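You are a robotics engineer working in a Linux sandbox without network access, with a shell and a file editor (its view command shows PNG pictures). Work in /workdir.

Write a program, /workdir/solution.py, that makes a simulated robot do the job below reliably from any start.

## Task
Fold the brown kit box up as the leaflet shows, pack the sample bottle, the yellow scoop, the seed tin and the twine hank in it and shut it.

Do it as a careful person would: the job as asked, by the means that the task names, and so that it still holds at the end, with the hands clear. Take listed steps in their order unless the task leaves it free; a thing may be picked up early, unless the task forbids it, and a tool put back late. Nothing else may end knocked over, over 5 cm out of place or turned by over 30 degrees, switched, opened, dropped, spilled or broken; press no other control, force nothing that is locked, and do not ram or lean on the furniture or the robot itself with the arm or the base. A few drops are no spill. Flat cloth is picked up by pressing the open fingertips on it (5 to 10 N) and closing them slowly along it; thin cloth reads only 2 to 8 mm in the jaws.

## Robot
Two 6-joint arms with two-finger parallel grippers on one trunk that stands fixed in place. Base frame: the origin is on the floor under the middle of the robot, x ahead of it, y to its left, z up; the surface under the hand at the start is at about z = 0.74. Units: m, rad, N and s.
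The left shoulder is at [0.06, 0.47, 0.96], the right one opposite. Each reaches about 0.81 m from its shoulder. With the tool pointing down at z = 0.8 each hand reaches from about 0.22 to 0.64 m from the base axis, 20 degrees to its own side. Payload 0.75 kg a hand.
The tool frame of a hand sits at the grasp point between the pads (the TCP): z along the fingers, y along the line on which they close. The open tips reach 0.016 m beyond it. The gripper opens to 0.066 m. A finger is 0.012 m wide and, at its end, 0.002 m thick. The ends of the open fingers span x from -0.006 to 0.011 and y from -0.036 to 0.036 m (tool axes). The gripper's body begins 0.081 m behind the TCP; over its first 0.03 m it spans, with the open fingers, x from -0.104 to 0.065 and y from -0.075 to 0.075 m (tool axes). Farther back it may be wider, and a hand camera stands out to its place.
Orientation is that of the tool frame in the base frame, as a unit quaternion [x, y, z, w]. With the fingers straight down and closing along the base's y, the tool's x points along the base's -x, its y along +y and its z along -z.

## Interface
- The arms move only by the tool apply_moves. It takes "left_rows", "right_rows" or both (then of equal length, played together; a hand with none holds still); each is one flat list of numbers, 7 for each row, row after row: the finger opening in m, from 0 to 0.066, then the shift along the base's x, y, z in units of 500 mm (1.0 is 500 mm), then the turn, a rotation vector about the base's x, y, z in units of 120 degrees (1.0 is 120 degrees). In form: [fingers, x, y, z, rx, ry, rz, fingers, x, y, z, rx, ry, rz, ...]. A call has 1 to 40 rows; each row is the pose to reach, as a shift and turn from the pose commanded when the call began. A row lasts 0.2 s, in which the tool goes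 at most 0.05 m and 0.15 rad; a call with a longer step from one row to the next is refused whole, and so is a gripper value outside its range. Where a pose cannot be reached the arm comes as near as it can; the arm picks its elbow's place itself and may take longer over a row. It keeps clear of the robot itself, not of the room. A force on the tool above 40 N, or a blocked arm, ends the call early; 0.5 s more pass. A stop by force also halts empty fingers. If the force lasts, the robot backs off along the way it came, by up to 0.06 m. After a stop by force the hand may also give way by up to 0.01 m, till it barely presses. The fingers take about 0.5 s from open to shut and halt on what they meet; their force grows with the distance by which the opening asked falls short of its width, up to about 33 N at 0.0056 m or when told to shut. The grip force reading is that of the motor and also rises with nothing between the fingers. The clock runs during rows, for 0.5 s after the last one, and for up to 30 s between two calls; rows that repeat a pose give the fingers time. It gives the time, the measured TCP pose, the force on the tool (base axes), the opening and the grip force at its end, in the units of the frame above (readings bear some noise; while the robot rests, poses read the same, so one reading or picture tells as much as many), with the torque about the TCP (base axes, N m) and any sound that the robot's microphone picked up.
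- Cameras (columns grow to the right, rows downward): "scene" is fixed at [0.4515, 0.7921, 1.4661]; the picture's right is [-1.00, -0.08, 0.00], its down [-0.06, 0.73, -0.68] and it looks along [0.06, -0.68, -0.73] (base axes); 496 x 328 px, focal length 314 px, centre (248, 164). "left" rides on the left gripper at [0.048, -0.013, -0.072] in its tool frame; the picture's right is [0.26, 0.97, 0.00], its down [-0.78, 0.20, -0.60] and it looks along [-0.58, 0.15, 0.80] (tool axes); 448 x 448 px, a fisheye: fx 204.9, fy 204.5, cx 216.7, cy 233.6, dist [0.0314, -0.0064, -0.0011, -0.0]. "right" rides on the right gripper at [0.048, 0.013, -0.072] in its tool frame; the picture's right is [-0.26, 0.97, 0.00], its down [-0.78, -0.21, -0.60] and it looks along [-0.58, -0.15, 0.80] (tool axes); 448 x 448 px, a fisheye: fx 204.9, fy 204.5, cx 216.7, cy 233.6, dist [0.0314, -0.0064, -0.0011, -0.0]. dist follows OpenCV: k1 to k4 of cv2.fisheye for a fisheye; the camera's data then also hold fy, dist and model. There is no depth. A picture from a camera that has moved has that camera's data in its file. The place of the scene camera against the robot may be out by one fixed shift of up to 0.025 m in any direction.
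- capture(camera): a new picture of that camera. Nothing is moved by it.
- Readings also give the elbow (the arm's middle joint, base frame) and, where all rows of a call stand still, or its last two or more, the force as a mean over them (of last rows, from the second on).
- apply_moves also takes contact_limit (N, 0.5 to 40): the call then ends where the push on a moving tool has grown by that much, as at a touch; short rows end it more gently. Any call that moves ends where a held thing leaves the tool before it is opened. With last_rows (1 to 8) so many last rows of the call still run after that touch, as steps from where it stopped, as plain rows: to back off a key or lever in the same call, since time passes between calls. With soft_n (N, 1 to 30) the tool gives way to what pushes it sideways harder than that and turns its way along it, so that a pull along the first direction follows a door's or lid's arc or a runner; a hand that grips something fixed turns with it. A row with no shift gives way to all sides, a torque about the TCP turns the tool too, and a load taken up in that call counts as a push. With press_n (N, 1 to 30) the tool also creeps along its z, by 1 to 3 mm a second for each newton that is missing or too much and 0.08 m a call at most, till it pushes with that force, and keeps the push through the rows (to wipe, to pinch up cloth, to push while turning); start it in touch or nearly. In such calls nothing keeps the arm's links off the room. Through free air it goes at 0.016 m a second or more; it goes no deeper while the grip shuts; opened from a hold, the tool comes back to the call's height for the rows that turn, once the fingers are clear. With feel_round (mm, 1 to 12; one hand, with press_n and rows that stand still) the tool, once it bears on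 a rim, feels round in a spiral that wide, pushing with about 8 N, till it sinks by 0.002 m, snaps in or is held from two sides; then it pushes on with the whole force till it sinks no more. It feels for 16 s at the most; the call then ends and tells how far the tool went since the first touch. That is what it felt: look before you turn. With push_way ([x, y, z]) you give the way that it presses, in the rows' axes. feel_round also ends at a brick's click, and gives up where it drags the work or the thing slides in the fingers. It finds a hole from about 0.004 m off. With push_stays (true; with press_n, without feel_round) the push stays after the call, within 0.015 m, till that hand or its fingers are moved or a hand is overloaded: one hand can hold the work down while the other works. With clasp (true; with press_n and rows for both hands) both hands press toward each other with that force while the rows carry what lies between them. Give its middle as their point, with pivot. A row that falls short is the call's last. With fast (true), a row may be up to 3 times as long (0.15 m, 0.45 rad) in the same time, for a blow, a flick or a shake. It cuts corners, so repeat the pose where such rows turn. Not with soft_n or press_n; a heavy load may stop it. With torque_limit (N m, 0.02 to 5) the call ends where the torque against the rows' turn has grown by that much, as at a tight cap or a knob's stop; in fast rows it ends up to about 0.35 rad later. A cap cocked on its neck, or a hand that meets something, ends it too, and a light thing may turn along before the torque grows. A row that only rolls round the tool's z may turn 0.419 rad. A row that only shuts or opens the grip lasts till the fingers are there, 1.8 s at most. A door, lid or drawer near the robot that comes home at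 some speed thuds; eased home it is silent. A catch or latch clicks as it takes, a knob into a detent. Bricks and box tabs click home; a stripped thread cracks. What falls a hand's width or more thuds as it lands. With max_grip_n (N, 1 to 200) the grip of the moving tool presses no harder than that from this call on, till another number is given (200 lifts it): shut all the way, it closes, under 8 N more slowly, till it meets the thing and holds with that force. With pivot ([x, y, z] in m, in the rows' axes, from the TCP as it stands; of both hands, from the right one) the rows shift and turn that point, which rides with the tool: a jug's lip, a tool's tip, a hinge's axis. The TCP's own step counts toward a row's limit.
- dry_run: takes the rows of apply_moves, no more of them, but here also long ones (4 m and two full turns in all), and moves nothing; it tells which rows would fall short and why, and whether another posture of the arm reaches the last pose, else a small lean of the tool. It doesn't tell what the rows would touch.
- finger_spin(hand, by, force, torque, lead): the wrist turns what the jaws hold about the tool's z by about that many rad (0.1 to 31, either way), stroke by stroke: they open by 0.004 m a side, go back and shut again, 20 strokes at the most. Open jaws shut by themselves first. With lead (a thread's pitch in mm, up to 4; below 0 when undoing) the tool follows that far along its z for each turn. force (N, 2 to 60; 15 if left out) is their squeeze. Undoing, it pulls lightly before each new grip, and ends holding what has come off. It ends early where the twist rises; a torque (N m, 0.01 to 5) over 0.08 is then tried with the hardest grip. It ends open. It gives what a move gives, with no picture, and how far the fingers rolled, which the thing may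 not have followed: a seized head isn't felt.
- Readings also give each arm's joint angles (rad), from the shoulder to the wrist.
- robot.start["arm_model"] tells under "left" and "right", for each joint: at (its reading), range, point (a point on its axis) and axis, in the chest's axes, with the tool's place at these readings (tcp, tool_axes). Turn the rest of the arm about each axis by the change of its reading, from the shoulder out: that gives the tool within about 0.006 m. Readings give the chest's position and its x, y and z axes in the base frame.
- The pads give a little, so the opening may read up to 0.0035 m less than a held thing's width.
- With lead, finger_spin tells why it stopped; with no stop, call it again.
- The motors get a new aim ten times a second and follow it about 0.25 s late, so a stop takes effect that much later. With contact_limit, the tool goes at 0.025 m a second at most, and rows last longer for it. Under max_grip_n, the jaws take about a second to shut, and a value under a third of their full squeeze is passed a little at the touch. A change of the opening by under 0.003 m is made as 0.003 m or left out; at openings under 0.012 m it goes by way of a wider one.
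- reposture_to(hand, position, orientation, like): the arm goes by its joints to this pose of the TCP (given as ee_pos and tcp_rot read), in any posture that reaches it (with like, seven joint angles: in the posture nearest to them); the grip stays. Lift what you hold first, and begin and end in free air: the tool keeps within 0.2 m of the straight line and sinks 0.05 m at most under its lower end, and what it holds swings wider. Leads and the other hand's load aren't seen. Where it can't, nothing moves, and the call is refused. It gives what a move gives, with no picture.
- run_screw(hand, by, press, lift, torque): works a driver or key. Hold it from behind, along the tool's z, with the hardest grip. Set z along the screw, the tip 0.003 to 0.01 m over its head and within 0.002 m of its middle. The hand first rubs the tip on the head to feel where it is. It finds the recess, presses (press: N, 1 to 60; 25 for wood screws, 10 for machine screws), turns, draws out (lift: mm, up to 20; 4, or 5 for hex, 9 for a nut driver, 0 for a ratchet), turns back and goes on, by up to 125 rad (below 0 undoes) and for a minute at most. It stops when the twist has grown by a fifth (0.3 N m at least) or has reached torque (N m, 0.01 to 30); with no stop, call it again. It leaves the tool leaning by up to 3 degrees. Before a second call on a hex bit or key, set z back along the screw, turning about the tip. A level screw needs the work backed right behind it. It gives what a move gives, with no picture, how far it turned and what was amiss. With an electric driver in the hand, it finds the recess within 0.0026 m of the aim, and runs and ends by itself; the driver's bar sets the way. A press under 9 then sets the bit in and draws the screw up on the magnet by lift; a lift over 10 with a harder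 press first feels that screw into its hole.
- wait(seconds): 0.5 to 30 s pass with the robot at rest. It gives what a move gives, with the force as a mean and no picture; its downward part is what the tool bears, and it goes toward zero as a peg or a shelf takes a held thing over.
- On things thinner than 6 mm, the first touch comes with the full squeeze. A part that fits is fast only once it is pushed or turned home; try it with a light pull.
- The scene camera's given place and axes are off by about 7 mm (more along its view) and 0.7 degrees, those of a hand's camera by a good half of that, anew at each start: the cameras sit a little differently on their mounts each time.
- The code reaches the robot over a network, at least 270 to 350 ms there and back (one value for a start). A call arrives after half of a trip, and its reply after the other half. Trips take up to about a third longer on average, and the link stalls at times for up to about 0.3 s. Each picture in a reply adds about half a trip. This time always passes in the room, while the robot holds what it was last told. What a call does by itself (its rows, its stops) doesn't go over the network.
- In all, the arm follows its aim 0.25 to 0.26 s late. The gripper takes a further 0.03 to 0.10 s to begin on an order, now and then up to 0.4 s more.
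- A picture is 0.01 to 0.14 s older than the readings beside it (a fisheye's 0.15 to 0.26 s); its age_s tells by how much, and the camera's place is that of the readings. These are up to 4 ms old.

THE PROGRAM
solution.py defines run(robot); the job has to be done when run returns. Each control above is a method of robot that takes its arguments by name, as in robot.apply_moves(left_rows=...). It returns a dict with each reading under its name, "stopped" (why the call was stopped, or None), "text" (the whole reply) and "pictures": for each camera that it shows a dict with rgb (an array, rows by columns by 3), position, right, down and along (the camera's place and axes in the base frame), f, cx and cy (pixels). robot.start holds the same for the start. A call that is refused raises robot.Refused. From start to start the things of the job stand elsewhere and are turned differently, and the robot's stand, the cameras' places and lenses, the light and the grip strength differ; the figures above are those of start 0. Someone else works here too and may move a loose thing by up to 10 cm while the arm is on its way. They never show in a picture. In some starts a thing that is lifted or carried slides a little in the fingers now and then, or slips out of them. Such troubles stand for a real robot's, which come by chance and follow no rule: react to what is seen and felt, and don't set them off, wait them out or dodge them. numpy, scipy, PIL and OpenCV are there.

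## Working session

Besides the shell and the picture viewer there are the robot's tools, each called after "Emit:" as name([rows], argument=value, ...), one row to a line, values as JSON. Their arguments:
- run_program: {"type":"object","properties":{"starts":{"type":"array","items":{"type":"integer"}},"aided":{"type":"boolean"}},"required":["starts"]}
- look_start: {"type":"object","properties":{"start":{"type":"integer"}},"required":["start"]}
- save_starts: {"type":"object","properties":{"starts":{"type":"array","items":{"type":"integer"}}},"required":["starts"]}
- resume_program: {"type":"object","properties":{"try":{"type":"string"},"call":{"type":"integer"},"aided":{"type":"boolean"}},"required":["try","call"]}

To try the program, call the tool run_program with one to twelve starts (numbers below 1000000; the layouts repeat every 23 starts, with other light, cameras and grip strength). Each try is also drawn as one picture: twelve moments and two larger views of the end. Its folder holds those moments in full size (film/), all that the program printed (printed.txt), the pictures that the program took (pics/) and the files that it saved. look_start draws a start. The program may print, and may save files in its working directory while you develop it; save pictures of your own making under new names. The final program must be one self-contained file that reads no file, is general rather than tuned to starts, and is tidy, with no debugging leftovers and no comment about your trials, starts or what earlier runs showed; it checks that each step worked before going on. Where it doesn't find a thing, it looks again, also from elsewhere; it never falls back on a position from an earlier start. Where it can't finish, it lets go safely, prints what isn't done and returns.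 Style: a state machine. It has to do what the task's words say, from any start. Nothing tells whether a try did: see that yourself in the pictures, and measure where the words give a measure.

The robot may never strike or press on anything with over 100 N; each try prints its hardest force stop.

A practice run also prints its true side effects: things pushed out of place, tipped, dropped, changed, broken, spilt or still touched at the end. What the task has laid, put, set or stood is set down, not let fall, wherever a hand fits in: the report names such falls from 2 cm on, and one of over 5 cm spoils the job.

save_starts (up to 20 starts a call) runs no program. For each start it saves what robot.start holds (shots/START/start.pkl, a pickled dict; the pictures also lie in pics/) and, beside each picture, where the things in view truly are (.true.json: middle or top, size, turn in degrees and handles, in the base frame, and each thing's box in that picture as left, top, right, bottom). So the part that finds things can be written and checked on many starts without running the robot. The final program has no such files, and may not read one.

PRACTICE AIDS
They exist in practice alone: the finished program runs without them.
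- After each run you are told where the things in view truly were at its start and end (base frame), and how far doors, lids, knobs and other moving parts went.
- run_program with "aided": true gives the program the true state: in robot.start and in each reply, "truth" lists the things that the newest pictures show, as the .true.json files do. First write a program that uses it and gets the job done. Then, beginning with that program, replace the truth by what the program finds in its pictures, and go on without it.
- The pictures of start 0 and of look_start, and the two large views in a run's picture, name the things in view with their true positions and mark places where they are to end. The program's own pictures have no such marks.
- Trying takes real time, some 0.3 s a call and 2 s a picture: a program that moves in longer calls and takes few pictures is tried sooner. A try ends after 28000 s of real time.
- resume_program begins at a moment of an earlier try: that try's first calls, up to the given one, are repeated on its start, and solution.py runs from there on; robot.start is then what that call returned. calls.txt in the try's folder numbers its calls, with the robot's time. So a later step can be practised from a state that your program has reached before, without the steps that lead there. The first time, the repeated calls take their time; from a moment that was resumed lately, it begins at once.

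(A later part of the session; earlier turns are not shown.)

```bash
cd /workdir && cat src/b_model.py
```

```text
# ------------------------------------------------------------------------------------------------ pictures
BLANK = (195, 175, 140)  # a colour between the table's and the board's, for what a picture does not show


def sample(image, pixels, order=1, outside=0):
    return map_coordinates(image, [pixels[..., 1], pixels[..., 0]], order=order, cval=outside)


class View:
    """A picture of a hand's fisheye camera, with the joints that its arm read and its place on the tool."""

    def __init__(self, arm, picture):
        self.arm, self.lens, self.rgb = arm, picture, picture['rgb']
        self.q = arm.read_joints()
        p, R = arm.forward(self.q)
        self.lever = R.T @ (np.array(picture['position']) * 1000 - p)
        self.axes = R.T @ np.array([picture['right'], picture['down'], picture['along']]).T
        smooth = cv2.GaussianBlur(self.rgb.astype(np.float32), (0, 0), 0.7)
        self.warm = np.log((smooth[..., 0] + 25) / (smooth[..., 2] + 25))
        self.light = np.log(smooth.sum(2) + 60)
        total = self.rgb.sum(2)
        dark = (total < np.clip(0.45 * np.percentile(total, 75), 130, 230)) & (self.warm < 0.42)
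        self.hidden = cv2.dilate(cv2.morphologyEx(np.uint8(dark), cv2.MORPH_OPEN, np.ones((8, 8))), np.ones((6, 6)))

    @cached_property
    def without_fingers(self):
        parts = cv2.connectedComponents(self.hidden)[1]
        fingers = np.isin(parts, np.r_[parts[-1], parts[:, 0], parts[:, -1]]) & (parts > 0)
        return np.where(fingers[..., None], np.uint8(BLANK), self.rgb)

    def project(self, points, camera):
        local = (points - camera[0]) @ camera[1]
        off = np.hypot(local[..., 0], local[..., 1])
        angle, k, lens = np.arctan2(off, local[..., 2]), self.lens['dist'], self.lens
        scale = angle * np.polyval([*k[::-1], 1], angle * angle) / np.maximum(off, 1e-9)
        return local[..., :2] * scale[..., None] * [lens['f'], lens['fy']] + [lens['cx'], lens['cy']]

    def normals(self, points, along, outward, camera):
        """Where points of edges show, and the edges' outward normals in the picture."""
        pixels = self.project(points, camera)
        normals = unit(self.project(points + along * 0.5, camera) - pixels)[:, ::-1] * [1, -1]
        facing = (normals * (self.project(points + outward * 0.5, camera) - pixels)).sum(1)
        return pixels, normals * np.sign(facing)[:, None]

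    def mount_error(self):
        """How far the camera sits off its given place, in the tool's axes, from where the open fingertips show."""
        fingers = np.array([[[1.4, -59.8, 16], [9.8, -33, 16], [-0.4, -33, 16], [-36.4, -46.1, 16]],
                            [[1.7, 68.9, 16], [9.8, 33, 16], [-0.4, 33, 16], [-32.1, 53.8, 16]]])
        edges = []
        for c in fingers * [1, -self.arm.side, 1]:
            c[:, 1] -= np.sign(c[1, 1]) * (OPEN - self.arm.gap) / 2
            for a, b, places in ((c[1], c[0], np.arange(1.5, 12)), (c[1], c[2], np.arange(2, 8.5, 0.6)),
                                 (c[2], c[3], np.arange(2, 14, 1.2))):
                along = unit(b - a)
                out = cross(along, UP) * np.sign(cross(along, UP) @ (a - c.mean(0)))
                edges += [(a + along * t, along, out) for t in places]
        points, along, out = np.array(edges).transpose(1, 0, 2)
        camera = self.lever, self.axes
        normals = self.normals(points, along, out, camera)[1]
        total = self.rgb.astype(float).sum(2)
        light, total = gaussian_filter(np.log(total + 30), 0.6), gaussian_filter(total, 0.5)
        grid = np.arange(-9, 9.1)
        errors = np.stack(np.meshgrid(grid, grid, grid * 1.6), -1).reshape(-1, 3) @ camera[1].T
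        pixels = self.project(points - errors[:, None], camera)
        contrast = sum((sample(light, pixels + d * normals) - sample(light, pixels - d * normals)).clip(-0.5, 0.7)
                       for d in (1, 2.5))
        error, across = errors[contrast.mean(1).argmax()], np.arange(-3, 3.01, 0.25)
        for _ in range(3):
            pixels = self.project(points - error, camera)
            profile = sample(total, pixels[:, None] + normals[:, None] * across[:, None])
            rise = np.gradient(profile, axis=1).clip(0) ** 2 + 1e-9
            seen = pixels + normals * (rise @ across / rise.sum(1))[:, None]
            error = least_squares(lambda e: ((self.project(points - e, camera) - seen) * normals).sum(1), error,
                                  loss='cauchy', f_scale=0.5).x
        return error


# ------------------------------------------------------------------------------------------------ the box
# Drawn flat about the middle of its base: x toward its right side, y toward the lid.
Panel = namedtuple('Panel', 'parent hinge out corners')
THICK = 3.0
AGAINST_TABLE, AGAINST_CARD, SLOT, FLUTES = range(4)  # the kinds of edge that show in a picture


def blank_panels():
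    def even(half):
        return half + [(-x, y) for x, y in half[::-1]]

    panels = {
        'base': Panel(None, (0, 0), (1, 0), even([(101.5, -66.5), (101.5, 66.5)])),
        'front': Panel('base', (0, -66.5), (0, -1), even([(102.8, -109.5), (102.8, -66.5)])),
        'top': Panel('front', (0, -109.5), (0, -1), even([(98.6, -116.5), (99, -109.5)])),
        'inner': Panel('top', (0, -116.5), (0, -1), even([(96.5, -156), (98.6, -116.5)])),
        'back': Panel('base', (0, 66.5), (0, 1), even([(102.5, 66.5), (102.5, 109.7)])),
        'lid': Panel('back', (0, 109.7), (0, 1), even([(96.6, 109.7), (96.6, 232.5)])),
        'flap': Panel('lid', (0, 232.5), (0, 1), even([(90, 232.5), (79.5, 267.5)]))}
    for sign, hand in ((1, 'right'), (-1, 'left')):
        for name, parent, hinge, out, corners in (
                ('side', 'base', (101.5, 0), (1, 0), [(101.5, -63.3), (145, -63.3), (145, 63.3), (101.5, 63.3)]),
                ('front ear', f'{hand} side', (123, -63.3), (0, -1),
                 [(104.5, -117), (133, -117), (143, -98), (143, -63.3), (104.5, -63.3)]),
                ('back ear', f'{hand} side', (123, 63.3), (0, 1),
                 [(104.5, 63.3), (143, 63.3), (143, 95), (133, 112), (104.5, 112)]),
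                ('wing', 'lid', (96.6, 185), (1, 0),
                 [(96.6, 113), (103, 116), (115, 128), (130.8, 155), (130.8, 214), (96.6, 226.5)])):
            panels[f'{hand} {name}'] = Panel(parent, (sign * hinge[0], hinge[1]), (sign * out[0], out[1]),
                                             [(sign * x, y) for x, y in corners][::sign])
    return panels


PANELS = blank_panels()
NUMBER = {name: k for k, name in enumerate(PANELS)}


def carried_by(name):
    """The numbers of a panel and of all that hang on it."""
    return [NUMBER[name]] + [k for child, panel in PANELS.items() if panel.parent == name for k in carried_by(child)]


def blank_outline():
    """Each panel's bounding planes, points along its edges, and points on its face; a point is a row of panel
    number, place, direction of the edge and kind."""
    planes, edges, faces = [], [], []
    for k, (name, panel) in enumerate(PANELS.items()):
        corners, bounds = np.array(panel.corners, float), [(0, 0, 1, THICK), (0, 0, -1, 0)]
        for a, b in zip(corners, np.roll(corners, -1, 0)):
            length, d = np.linalg.norm(b - a), unit(b - a)
            bounds.append((d[1], -d[0], 0, d[1] * a[0] - d[0] * a[1]))
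            fluted = abs(d[1]) > 0.85 and abs(a[0]) > (110 if ' ' in name else 102)
            for t in np.linspace(0, length, max(2, round(length / 4.5)) * 2 + 1)[1::2]:
                x, y = a + d * t
                on_tab = name == 'inner' and y < -155.9 and 36 < abs(x) < 76
                if 1.5 < t < length - 1.5 and (not on_tab or 42 < abs(x) < 70):
                    edges += [(k, x, y - 2.5 * on_tab, z, *d, 0, AGAINST_TABLE) for z in (0, THICK)]
                    edges += [(k, x, y, THICK / 2, *d, 0, FLUTES)] * int(fluted)
            for t in np.arange(9, length, 18):
                faces.append((k, *(a + d * t + np.array([-d[1], d[0]]) * (3 if name == 'top' else 7)), THICK))
        planes.append(np.array(bounds, float))
    edges += [(0, sign * x, -59.35, THICK / 2, 1, 0, 0, SLOT) for sign in (1, -1) for x in np.arange(40, 72, 3.5)]
    return planes, np.array(edges), np.array(faces)


PLANES, EDGES, FACES = blank_outline()


class Shape:
    """The blank with its creases bent to given angles."""

    def __init__(self, angles):
        frames = {None: (np.eye(3), np.zeros(3))}
        for (name, panel), angle in zip(PANELS.items(), angles):
            (R, t), hinge = frames[panel.parent], np.array([*panel.hinge, THICK / 2])
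            bend = turned(np.array([panel.out[1], -panel.out[0], 0]) * math.radians(angle))
            frames[name] = R @ bend, t + R @ (hinge - bend @ hinge)
        self.R, self.t = (np.array([frames[name][i] for name in PANELS]) for i in (0, 1))

    def directions(self, rows, vectors):
        return np.einsum('nij,nj->ni', self.R[rows[:, 0].astype(int)], vectors)

    def points(self, rows):
        return self.directions(rows, rows[:, 1:4]) + self.t[rows[:, 0].astype(int)]

    def cast(self, origin, rays):
        """How far each ray goes till it meets a panel, and which panel that is."""
        reach, met = np.full(len(rays), np.inf), np.full(len(rays), -1)
        for k, planes in enumerate(PLANES):
            normals = planes[:, :3] @ self.R[k].T
            slope = normals @ rays.T
            slope[abs(slope) < 1e-9] = 1e-9
            t = (planes[:, 3] + normals @ (self.t[k] - origin))[:, None] / slope
            enter = np.where(slope < 0, t, -np.inf).max(0)
            hit = (enter < np.where(slope > 0, t, np.inf).min(0)) & (enter > 0) & (enter < reach)
            reach[hit], met[hit] = enter[hit], k
        return reach, met


class Box:
    """A Kalman filter on the edges that the hand cameras see. Its state holds the box's place, tilt and yaw, the angle
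    of each crease, and for each arm the errors of its joints and a passing rest of error in the hand's place and turn."""
    CREASES = slice(6, 6 + len(PANELS))
    ARMS = {'left': np.arange(12) + CREASES.stop, 'right': np.arange(12, 24) + CREASES.stop}
    PASSING = np.array([1.7, 1.7, 1.5, 0.45, 0.45, 0.4])

    def __init__(self):
        self.x = np.r_[440, 260, TABLE, np.zeros(27 + len(PANELS))]
        self.P = np.diag(np.r_[15, 15, 0.2, 0.1, 0.1, 5, np.zeros(len(PANELS)),
                               [1.1, 0.6, 0.8, 2.5, 1.8, 1.8, *self.PASSING] * 2] ** 2)
        self.doubts = {}  # creases that have been worked since the last look, with the angles they may now have
        self.seen_from, self.loose = {}, np.arange(len(PANELS)) > 0

    def __getitem__(self, name):
        return self.x[6 + NUMBER[name]]

    @property
    def centre(self):
        return complex(*self.x[:2])

    @property
    def yaw(self):
        return self.x[5]

    def direction(self, v):
        return about_z(math.radians(self.yaw)) @ np.r_[v, 0][:3]

    def world(self, point):
        return np.r_[self.x[:2], TABLE] + self.direction(point)

    def local(self, point):
        return about_z(-math.radians(self.yaw)) @ (point - np.r_[self.x[:2], TABLE])

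    def rim(self):
        """Points all round the panels, in the box's own axes."""
        return Shape(self.x[self.CREASES]).points(EDGES[::10])

    def assume(self, index, value, spread):
        self.x[index], self.P[index, :], self.P[:, index] = value, 0, 0
        self.P[index, index] = np.square(spread)

    def loosen(self, index, spread):
        index = np.arange(len(self.x))[index]
        self.P[index, index] += np.square(spread)

    def doubt(self, name, low, high):
        """A crease may now lie anywhere in this range; for the inner wall, its own and the wall top's together."""
        angles = np.arange(low, high + 2, 3.5)
        if name != 'inner':
            self.doubts[name] = [{name: a} for a in angles]
            return
        top, inner = self['top'], self['inner']
        self.doubts[name] = [{'top': top + part * (a - top - inner), 'inner': inner + (1 - part) * (a - top - inner)}
                             for a in angles for part in (0, 1)]

    def lock(self, angles):
        """These creases are held by other panels from now on."""
        for name, angle in angles.items():
            self.assume(6 + NUMBER[name], angle, 0.5)
            self.loose[NUMBER[name]] = False

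    def moved(self, centre, yaw, spread):
        self.x[[0, 1, 5]] = centre.real, centre.imag, yaw
        self.loosen([0, 1, 5], [spread, spread, spread / 2])

    def errors(self, arm, x):
        own = x[self.ARMS[arm.name]]
        return np.radians(own[:6]), own[6:9], turned(np.radians(own[9:]))

    def eye(self, view, x):
        """The camera's place and axes in the base frame."""
        error, shift, twist = self.errors(view.arm, x)
        p, R = view.arm.forward(view.q + error)
        return p + shift + twist @ R @ view.lever, twist @ R @ view.axes

    def camera(self, view, x):
        """The camera's place and axes in the box's frame."""
        R = turned(np.radians([x[3], x[4], 0])) @ about_z(math.radians(x[5]))
        place, axes = self.eye(view, x)
        return R.T @ (place - x[:3]), R.T @ axes

    def edges(self, view, x):
        """The points of the outline that should show: their rows, pixels, normals and what lies behind them."""
        shape, camera = Shape(x[self.CREASES]), self.camera(view, x)
        points = shape.points(EDGES)
        clear = sample(view.hidden, view.project(points, camera), 0, 1) == 0
        rows, points = EDGES[clear], points[clear]
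        ray, along = points - camera[0], shape.directions(rows, rows[:, 4:7])
        distance, side = np.linalg.norm(ray, axis=1), unit(np.cross(ray, along))
        reach, met = (a.reshape(2, -1) for a in shape.cast(camera[0], unit(np.r_[ray - side * 0.4, ray + side * 0.4])))
        near, far, flip = reach.min(0), reach.max(0), reach[0] > reach[1]
        side[flip] *= -1
        seen = (np.where(flip, met[1], met[0]) == rows[:, 0]) & (abs(near - distance) < 3)
        beyond = shape.cast(camera[0], unit(ray + side * (1 + distance[:, None] * 0.022)))[0]
        facing = -(shape.directions(rows, np.cross(rows[:, 4:7], UP)) * ray).sum(1) / distance
        kind = np.select([(rows[:, 7] == SLOT) & (near > distance - 5),
                          (rows[:, 7] == FLUTES) & seen & (facing > np.maximum(0.4, distance / 210)), rows[:, 7] > 0,
                          seen & np.isinf(far) & np.isinf(beyond), seen & np.isfinite(far) & (far > distance + 7)],
                         [SLOT, FLUTES, -1, AGAINST_TABLE, AGAINST_CARD], -1)
        ok = (kind >= 0) & (ray @ camera[1][:, 2] > 0.3 * distance) & (abs((ray * along).sum(1)) < 0.97 * distance)
        return rows[ok], *view.normals(points[ok], along[ok], side[ok], camera), kind[ok]

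    @staticmethod
    def response(view, pixels, normals, kind, reach):
        """How much each place along the normals looks like the edge sought, from 0 to 1."""
        across = np.arange(-reach - 3, reach + 3.01, 0.5)
        line, along = pixels[:, None] + normals[:, None] * across[:, None], normals[:, None, ::-1] * [1, -1]
        warm, light = (sum(sample(image, line + along * d) for d in (-1.5, 0, 1.5)) / 3
                       for image in (view.warm, view.light))
        dark_line = np.minimum(light[:, :-12], light[:, 12:]) - light[:, 6:-6]
        strength = np.choose(kind[:, None], [(warm[:, 4:-8] - warm[:, 8:-4]) / 0.12,
                                             abs(light[:, 4:-8] - light[:, 8:-4]) / 0.2, dark_line / 0.25, 0]).clip(0)
        cut = kind == FLUTES
        run = np.array([sample(view.light, line[cut] + along[cut] * d) for d in np.arange(-6, 6.1, 1.5)])
        ripple = abs(run[:-2] + run[2:] - 2 * run[1:-1]).mean(0)
        strength[cut] = (gaussian_filter(ripple, (0, 3))[:, 6:-6] - 0.015).clip(0) / 0.05
        return across[6:-6], np.where(sample(view.hidden, line[:, 6:-6], 0, 1) > 0, 0, strength / (1 + strength))

    def evidence(self, views, x, reach):
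        """Grows with each edge that shows where this state puts it, and falls with each that does not."""
        total = 0
        for view in views:
            _, pixels, normals, kind = self.edges(view, x)
            if len(kind):
                found = self.response(view, pixels, normals, kind, reach)[1].max(1).clip(0, 0.55)
                total += (found - np.choose(kind, [0.28, 0.2, 0.2, 0.2])).sum()
        return total

    def matches(self, view, x, reach, skip):
        rows, pixels, normals, kind = self.edges(view, x)
        across, strength = self.response(view, pixels, normals, kind, reach)
        j = (strength * (1 - 0.3 * (across / reach) ** 2))[:, 1:-1].argmax(1) + 1
        before, best, after = (strength[np.arange(len(j)), j + d] for d in (-1, 0, 1))
        fine = np.clip(0.5 * (before - after) / np.minimum(before - 2 * best + after, -1e-9), -1, 1)
        weight = np.choose(kind, [1, 0.5, 1, 0.6]) * np.minimum(1, best * 2) * (best > 0.2) * ~np.isin(rows[:, 0], skip)
        return rows, pixels + normals * (across[j] + 0.5 * fine)[:, None], normals, weight, kind

    def update(self, views, reaches, skip=(), start=None):
        """Pulls the model's edges onto the pictures'; tells how many points fit, and what share of the sure ones."""
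        x, prior = (self.x if start is None else start).copy(), np.linalg.inv(self.P + 1e-6 * np.eye(len(self.x)))
        for reach in reaches:
            found = [self.matches(view, x, reach, skip) for view in views]

            def misses(state):
                shape = Shape(state[self.CREASES])
                return np.concatenate([((view.project(shape.points(rows), self.camera(view, state)) - seen)
                                        * normals).sum(1) for view, (rows, seen, normals, *_) in zip(views, found)])

            miss, step = misses(x), np.zeros(len(x))
            J = np.zeros((len(miss), len(x)))
            for i in np.concatenate([np.arange(self.CREASES.stop)] + [self.ARMS[view.arm.name] for view in views]):
                J[:, i] = (misses(x + 0.01 * (np.arange(len(x)) == i)) - miss) / 0.01
            weight, kind = (np.concatenate([own[i] for own in found]) for i in (3, 4))
            for scale in np.repeat(np.maximum([reach / 2, reach / 4, reach / 7], [0.8, 0.6, 0.5]), 3):
                w = weight / (1 + ((miss + J @ step) / scale) ** 2) / max(scale, 1) ** 2
                information = prior + J.T @ (J * w[:, None])
                step = np.linalg.solve(information, prior @ (self.x - x) - J.T @ (w * miss))
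            x += step
        self.x, self.P = x, np.linalg.inv(information)
        fits, sure = (abs(miss + J @ step) < 1.2) & (weight > 0), kind != AGAINST_CARD
        return int(fits.sum()), (fits[sure].sum() + 3) / (sure.sum() + 5)

    def places_like(self, view, reach, turn, step):
        """The few places and yaws, within reach and turn of the present one, where the box best covers card colour."""
        inside = Shape(self.x[self.CREASES]).points(FACES)
        plan = np.zeros((140, 140), np.uint8)
        for k, panel in enumerate(PANELS.values()):
            corners = Shape(self.x[self.CREASES]).points(np.array([(k, *c, 0) for c in panel.corners]))
            cv2.fillConvexPoly(plan, np.int32(np.round(corners[:, :2] / 5 + 70)), 1)
        ring = np.argwhere(cv2.dilate(plan, np.ones((7, 7))) > cv2.dilate(plan, np.ones((3, 3))))[::7, ::-1]
        points = np.r_[inside, np.c_[(ring - 70) * 5, np.zeros(len(ring))]]
        vote = np.r_[np.ones(len(inside)), -np.ones(len(ring))]
        warm = view.warm[view.hidden == 0]
        card = np.clip((view.warm - np.clip(np.percentile(warm, 3), -0.2, 0.3) - 0.3) / 0.12, -1, 1) * (view.hidden == 0)
        grid = np.arange(-reach, reach + 1, step)
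        centres, scores = (self.centre + grid + 1j * grid[:, None]).ravel(), []
        yaws = self.yaw + np.arange(-turn, turn + 0.1, step / 2.5)
        for yaw in yaws:
            flat = centres[:, None] + spin(yaw) * (points[:, 0] + 1j * points[:, 1])
            world = np.stack([flat.real, flat.imag, np.broadcast_to(points[:, 2] + TABLE, flat.shape)], -1)
            scores.append(sample(card, view.project(world, self.eye(view, self.x)), 0) @ vote)
        scores, best = np.array(scores), []
        for _ in range(3):
            i, j = np.unravel_index(scores.argmax(), scores.shape)
            best.append((centres[j], yaws[i]))
            scores[np.ix_(abs(wrap(yaws - yaws[i])) < step * 2, abs(centres - centres[j]) < step * 4)] = -np.inf
        return best

    def likely(self, views, choices, count):
        """The states in which the best few, unlike choices for some creases are taken."""
        states = np.tile(self.x, (len(choices), 1))
        for state, choice in zip(states, choices):
            state[[6 + NUMBER[name] for name in choice]] = list(choice.values())
        scores = [self.evidence(views, state, 3) - 0.01 * abs(state - self.x).sum() for state in states]
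        best = []
        for state in states[np.argsort(scores)[::-1]]:
            if all(abs(state - other).max() > 8 for other in best):
                best.append(state)
        return best[:count]

    def fit(self, views):
        """Fits the panels that were left alone, then tries the doubted creases through their ranges and fits all."""
        if not self.doubts:
            quality = self.update(views, (14, 9, 6, 4, 2.5, 2))
            return [(self.evidence(views, self.x, 1.5), *quality, self.x, self.P)]
        first, *others = self.doubts.values()
        doubted = {name: value for choices in self.doubts.values() for name, value in choices[len(choices) // 2].items()}
        for name, value in doubted.items():
            self.assume(6 + NUMBER[name], value, 8)
        x, P, results = self.x.copy(), self.P.copy(), []
        self.update(views, (14, 8, 4), [k for name in doubted for k in carried_by(name)])
        for self.x in self.likely(views, first, 3):
            for choices in others:
                self.x = self.likely(views, choices, 1)[0]
            start, self.P = self.x, P
            self.x = np.r_[x[:6], start[self.CREASES], x[self.CREASES.stop:]]
            quality = self.update(views, (7, 5, 4, 3, 2.5, 2), start=start)
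            results.append((self.evidence(views, self.x, 1.5), *quality, self.x, self.P))
        return results

    def drift(self, views, rocking):
        """What may have changed unnoticed since the last look."""
        self.loosen([0, 1, 5], [2, 2, 1])
        self.assume([2, 3, 4], [TABLE, 0, 0], [4, 3, 3] if rocking else [0.3, 0.2, 0.2])
        self.loosen(self.CREASES, self.loose * np.where(abs(self.x[self.CREASES]) > 3, 2, 0.3))
        for view in views:
            joints, passing = np.split(self.ARMS[view.arm.name], 2)
            stays = np.ones(len(self.x))
            stays[passing] = left = math.exp(-0.15 - 2 * abs(view.q - self.seen_from.get(view.arm, view.q)).max())
            self.x, self.P = self.x * stays, self.P * np.outer(stays, stays)
            self.loosen(passing, self.PASSING * math.sqrt(1 - left ** 2))
            self.loosen(joints, 0.04)
            self.seen_from[view.arm] = view.q

    def observe(self, views, search, rocking=False):
        """Brings the state up to date. Where the edges don't fit, the box is looked for within the search's reach."""
        self.drift(views, rocking)
        x, P, results = self.x, self.P, []

        def attempt(place):
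            self.x, self.P = x.copy(), P.copy()
            if place:
                self.moved(*place, 5)
            results.extend(self.fit(views))
            results.sort(key=lambda result: -result[0])
            self.x, self.P = x, P
            return results[0][1] >= 25 and results[0][2] > 0.7

        if not attempt(None):
            any(attempt(place) for place in self.places_like(views[0], *search))
        _, count, share, x, P = results[0]
        if count < 12 or share < 0.5:
            raise Lost('the box does not show where it should')
        self.x, self.P, self.doubts = x, P, {}
```

```bash
cd /workdir && cat src/c_cell.py
```

```text
# ------------------------------------------------------------------------------------------------ the work place
NEARBY, ANYWHERE = (24, 10, 4), (130, 50, 10)  # searches for the box: reach, turn and step
INNER, MIDDLE, OUTER = -1, 0, 1

# Where on the box the right hand holds it down, leaning by how much and reaching how far, and where the box then lies.
Hold = namedtuple('Hold', 'spot tilt reach centre yaw')
BY_FLAP, BY_RIDGE = Hold((0, 250, 3), 38, 712, 440 + 345j, 156), Hold((30, -63, 46), 44, 692, 380 + 205j, -16)


class Section:
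    """The upright plane across a crease, in which the jaws close: u runs outward from the crease, and z up. The
    camera's side of the hand faces one way or the other along the crease; a tilt leans the hand's top inward."""

    def __init__(self, at, out, facing, centre, yaw):
        self.at, self.local_out, self.facing = at, out, facing
        self.place(centre, yaw)

    def place(self, centre, yaw):
        origin, out = centre + spin(yaw) * complex(*self.at), spin(yaw) * complex(*self.local_out)
        self.origin, self.out = np.array([origin.real, origin.imag, TABLE]), np.array([out.real, out.imag, 0])
        self.along = cross(UP, self.out) * self.facing

    def follow(self, box):
        self.place(box.centre, box.yaw)

    def aim(self, point, tilt, gap, tip=INNER, grip=None, down=0, inward=0, rows=1, bear=None):
        """Puts a fingertip on the point (u, z) when the jaws are `gap` apart, and pushes with it, or with the point
        `bear` between the two tips."""
        R = tool_axes(self.along, self.out * sin(tilt) - UP * cos(tilt))
        on, through = (TIPS + [0, self.facing * side * gap / 2, 0] for side in (tip, tip if bear is None else bear))
        return aim_at(self.origin + self.out * point[0] + UP * point[1], R, on, gap if grip is None else grip, rows,
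                      -UP * down - self.out * inward, through)

    def tips(self, arm):
        """Where the inner and the outer fingertip are."""
        return [np.array([(p - self.origin) @ self.out, p[2] - self.origin[2]]) for p in arm.fingertips()[::self.facing]]

    def tilt(self, arm):
        z = arm.pose()[1][:, 2]
        return bearing((-z[2], z @ self.out))


class Cell(Rig):
    """The robot together with what it knows of the things before it."""

    def __init__(self, robot):
        super().__init__(robot)
        self.box, self.board, self.mounts = Box(), None, {}

    def view(self, arm):
        view = View(arm, self.robot.capture(camera=arm.name)['pictures'][arm.name])
        if arm not in self.mounts:
            self.mounts[arm] = view.mount_error()
        view.lever = view.lever + self.mounts[arm]
        return view

    def look(self, *arms, search=NEARBY, rocking=False):
        self.box.observe([self.view(arm) for arm in arms], search, rocking)
        for arm in arms:
            arm.correct(*self.box.errors(arm, self.box.x))

    def headroom(self):
        """The height at which a hand passes over the box."""
        return TABLE + max(85, self.box.rim()[:, 2].max() + 38)

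    def clear_height(self, arm):
        """The same, but lower for a hand that is on the near side of the lid."""
        behind = self.box.local(arm.aim.p)[1] > 60 and arm is self.left
        return self.headroom() if behind else TABLE + 95

    def off_board(self, points):
        """How far points lie outside the goods board; under 0 on it."""
        local = (points - self.board.centre) / spin(self.board.yaw)
        return np.maximum(abs(local.real) - 125, abs(local.imag) - 95)

    def section(self, at, out, path):
        """The section of a crease, facing the way in which the left hand best follows a path on it."""
        return self.left.easiest([Section(at, out, facing, self.box.centre, self.box.yaw) for facing in (1, -1)], path)

    def approach(self, arm, aim):
        """Goes to an aim that is worked out from the box's place, looks, and goes again if the box is elsewhere."""
        for _ in range(3):
            arm.travel(aim(), self.headroom())
            self.look(arm)
            if np.linalg.norm(aim().p - arm.aim.p) < 20:
                return
        raise Trouble('the box does not stay where it is')

    def lookout(self, arm, centre):
        """A pose high up, from which a hand's camera has a good view of a place."""
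        way = centre - complex(*arm.shoulder[:2])
        spot = complex(*arm.shoulder[:2]) + way / abs(way) * np.clip(abs(way) - 40, 300, 480)
        height = max(930, self.headroom() if arm is self.left else 0)
        return Aim(np.array([spot.real, spot.imag, height]), about_z(np.angle(way)) @ DOWNWARD, OPEN)

    def overlook(self, arm, centre):
        aim = self.lookout(arm, centre)
        arm.travel(aim, aim.p[2])

    def take_over(self, arm):
        """Gets the other hand out of the way, if it is near the middle."""
        other = self.left if arm is self.right else self.right
        if other.aim.p[1] * -other.side < 290:
            self.park(other)

    def survey(self, search=ANYWHERE):
        """Finds the box from high above, from up to three places."""
        box, left = self.box, self.left
        middle = box.centre + spin(box.yaw) * 40j
        for aside in (0, -50 + 80j, 40 - 70j):
            self.overlook(left, middle + aside)
            try:
                box.loosen([0, 1, 5], [8, 8, 4])
                return self.look(left, search=search)
            except Lost:
                for name in list(PANELS)[1:]:
                    if box[name] > 10 and box.loose[NUMBER[name]] and name != 'top' and name not in box.doubts:
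                        box.loosen([6 + NUMBER[name]], 8)
        raise Lost('the box is not to be found')

    def park(self, arm):
        self.rise(arm)
        arm.reposture(Aim(np.array([330, -310 * arm.side, max(970, self.headroom() + 20)]), DOWNWARD))

    def rise(self, arm):
        """Lets go and lifts a hand clear; a slanting hand rights itself on the way as far as it has to."""
        if arm is self.right:
            self.pin = None
        p, R = arm.aim.p, arm.aim.R
        upright = turned(cross(R[:, 2], -UP) * 0.3) @ R
        back = unit((arm.shoulder - p) * [1, 1, 0])
        for way in ([Aim(p, R, min(OPEN, arm.gap + 22), 4), Aim(np.r_[p[:2], max(p[2], self.headroom())], R)],
                    [Aim(p + UP * 15, R, min(OPEN, arm.gap + 22), 3),
                     Aim(np.r_[(p + back * 40)[:2], max(p[2], self.headroom())], upright)]):
            if arm.margin(way) > -0.06:
                with suppress(Trouble):
                    return arm.go(*way, HOLD, speed=16, grip_n=FULL_GRIP)
        arm.reposture(self.lookout(arm, complex(*p[:2])))

    # The right hand holds the card down, leaning toward its shoulder for reach.
    def slanted(self, point, tilt, down=0, up=0, rows=1):
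        away = unit((point - self.right.shoulder) * [1, 1, 0])
        R = tool_axes(-away * cos(tilt) - UP * sin(tilt), away * sin(tilt) - UP * cos(tilt))
        return aim_at(point + UP * up, R, TIPS + [5.1, 0, 0], 30, rows, -UP * down)

    def hold_down(self, hold):
        right, box, spot, tilt = self.right, self.box, hold.spot, hold.tilt
        if self.pin and np.linalg.norm(self.pin.p - self.slanted(box.world(spot), tilt).p) < 30:
            return
        self.let_go()
        self.bring(*self.station(hold))
        self.take_over(right)
        if right not in self.mounts:
            right.go(Aim(grip=OPEN))
            self.view(right)
        right.reposture(self.slanted(box.world(spot), tilt, up=70))
        right.go(self.slanted(box.world(spot), tilt, up=40), HOLD)
        self.look(right)
        point = box.world(spot)
        pin = self.slanted(point, tilt, down=19, rows=4)
        right.go(self.slanted(point, tilt, up=40), self.slanted(point, tilt), pin, Aim(rows=3), speed=12)
        self.pin = pin
        if np.linalg.norm(right.pose()[0] - pin.p) > 16:
            self.let_go()
            raise Trouble('the right hand missed the card')

    def let_go(self):
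        if self.pin:
            self.right.go(self.pin._replace(load=np.zeros(6)))
            self.park(self.right)

    # Moving the box to where the hands can work on it.
    def has_room(self, centres, yaws):
        rim = self.box.rim()[::2]
        points = centres[:, None] + spin(yaws)[:, None] * (rim[:, 0] + 1j * rim[:, 1])
        return ((points.real.max(1) < 660) & (points.real.min(1) > 200) & (points.imag.min(1) > 20)
                & (self.off_board(points).min(1) > 14))

    def drag(self, to):
        """Slides the flat blank under two fingertips."""
        left, box = self.left, self.box
        cut = self.section((0, 0), (1, 0), lambda cut: [cut.aim((0, 3), 0, 40, MIDDLE)])

        def touch(z, **how):
            cut.follow(box)
            return cut.aim((0, z), 0, 40, MIDDLE, **how)

        self.approach(left, lambda: touch(45))
        press, way = touch(3, down=8, rows=2), np.array([(to - box.centre).real, (to - box.centre).imag, 0])
        left.go(touch(15), touch(3), press, press._replace(p=press.p + way + unit(way) * 8), HOLD, speed=16)
        left.go(Aim(press.p + way, press.R, rows=2), Aim(press.p + way + UP * 70, press.R, OPEN), HOLD)
        box.moved(to, box.yaw, 8)
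        self.look(left)

    def sweep(self, to, yaw):
        """The places by which the box slides and turns to a new one, keeping off the board and the far side."""
        box, rim = self.box, self.box.rim()
        rim = rim[:, 0] + 1j * rim[:, 1]
        start, end = box.centre + spin(box.yaw) * 50j, to + spin(yaw) * 50j
        places = []
        for f in np.linspace(0, 1, max(3, int(abs(yaw - box.yaw) / 10), int(abs(to - box.centre) / 25)) + 1):
            turn = box.yaw + (yaw - box.yaw) * f
            centre = start + (end - start) * f - spin(turn) * 50j
            if 0 < f < 1:
                centre -= max(0, (centre + spin(turn) * rim).real.max() - 660)
                while self.off_board(centre + spin(turn) * rim).min() < 14:
                    centre += 5j
            places.append((centre, turn))
        return places

    def plan_carry(self, to, yaw):
        """The side wall to take the box by, as a function that gives the hand's aims, and the places on the way."""
        places, plans = self.sweep(to, yaw), []
        deep = 20 if self.box.loose[NUMBER['front']] else 28
        for name, facing, lean in product(SIDES, (1, -1), (0.7, 0.2)):
            def hold(place, up, gap, rows=1, panel=PANELS[name], facing=facing, angle=self.box[name], lean=lean):
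                cut = Section((panel.hinge[0], 25), panel.out, facing, *place)
                return cut.aim(heading(angle) * (deep + up) + [0, 1.5], (angle - 90) * lean, gap, MIDDLE, rows=rows)
            if self.box[name] > 60:
                path = [hold(places[0], 42, 0), *(hold(place, 0, 0) for place in places), hold(places[-1], 42, 0)]
                if min(aim.p[0] for aim in path) > 280 and self.left.margin(path) > 0.08:
                    rolls = [self.left.joints_for(aim)[5] for aim in (path[0], path[-1])]
                    plans.append((max(np.abs(rolls)) + 0.3 * abs(rolls[0] - self.left.q[5]) - lean, hold))
        return (min(plans, key=lambda plan: plan[0])[1], places) if plans else None

    def carry(self, hold, places):
        left, box = self.left, self.box
        self.approach(left, lambda: hold((box.centre, box.yaw), 42, 36))
        here = box.centre, box.yaw
        if abs(box.centre - places[0][0]) > 30:
            raise Trouble('the box has been moved')
        left.go(hold(here, 0, 36), hold(here, 0, 0, 3), HOLD, speed=12)
        if not 0.5 < left.gap < 6:
            raise Trouble('the side wall is not in the jaws')
        box.moved(*places[-1], 6)
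        left.go(hold(here, 0, 0, 2), *(hold(place, 0, 0) for place in places[1:]), Aim(rows=1),
                hold(places[-1], 0, 36, 3), hold(places[-1], 42, 36), HOLD, speed=22)
        self.look(left)

    def bring(self, to, yaw):
        """Slides the box to a place, turning it by way of another where the wrist cannot do it at once."""
        box = self.box
        for _ in range(4):
            turn = wrap(yaw - box.yaw)
            if abs(turn) < 6 and abs(box.centre - to) < 14:
                return
            self.let_go()
            turns = turn, turn - math.copysign(360, turn)
            stages = [(to, t) for t in turns] + [(complex(x, y), t / 2) for t in turns
                                                 for x in (440, 400, 480) for y in (360, 320, 400)]
            plan = next(filter(None, (self.plan_carry(centre, box.yaw + t) for centre, t in stages)), None)
            if plan is None:
                break
            self.carry(*plan)
        raise Trouble('the box cannot be brought into place')

    def station(self, hold):
        """The free place nearest to a hold's own at which the right hand reaches its spot."""
        x, y, turn = (a.ravel() for a in np.meshgrid(np.arange(-30, 61, 10), np.arange(-20, 91, 5), np.arange(-15, 16, 5)))
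        centres, yaws = hold.centre + x + 1j * y, hold.yaw + turn
        reach = abs(centres + spin(yaws) * complex(*hold.spot[:2]) - complex(*self.right.shoulder[:2]))
        cost = np.hypot(x, y) + 2 * abs(turn) + 4 * (reach - hold.reach).clip(0) + 1e3 * ~self.has_room(centres, yaws)
        return centres[cost.argmin()], yaws[cost.argmin()]
```

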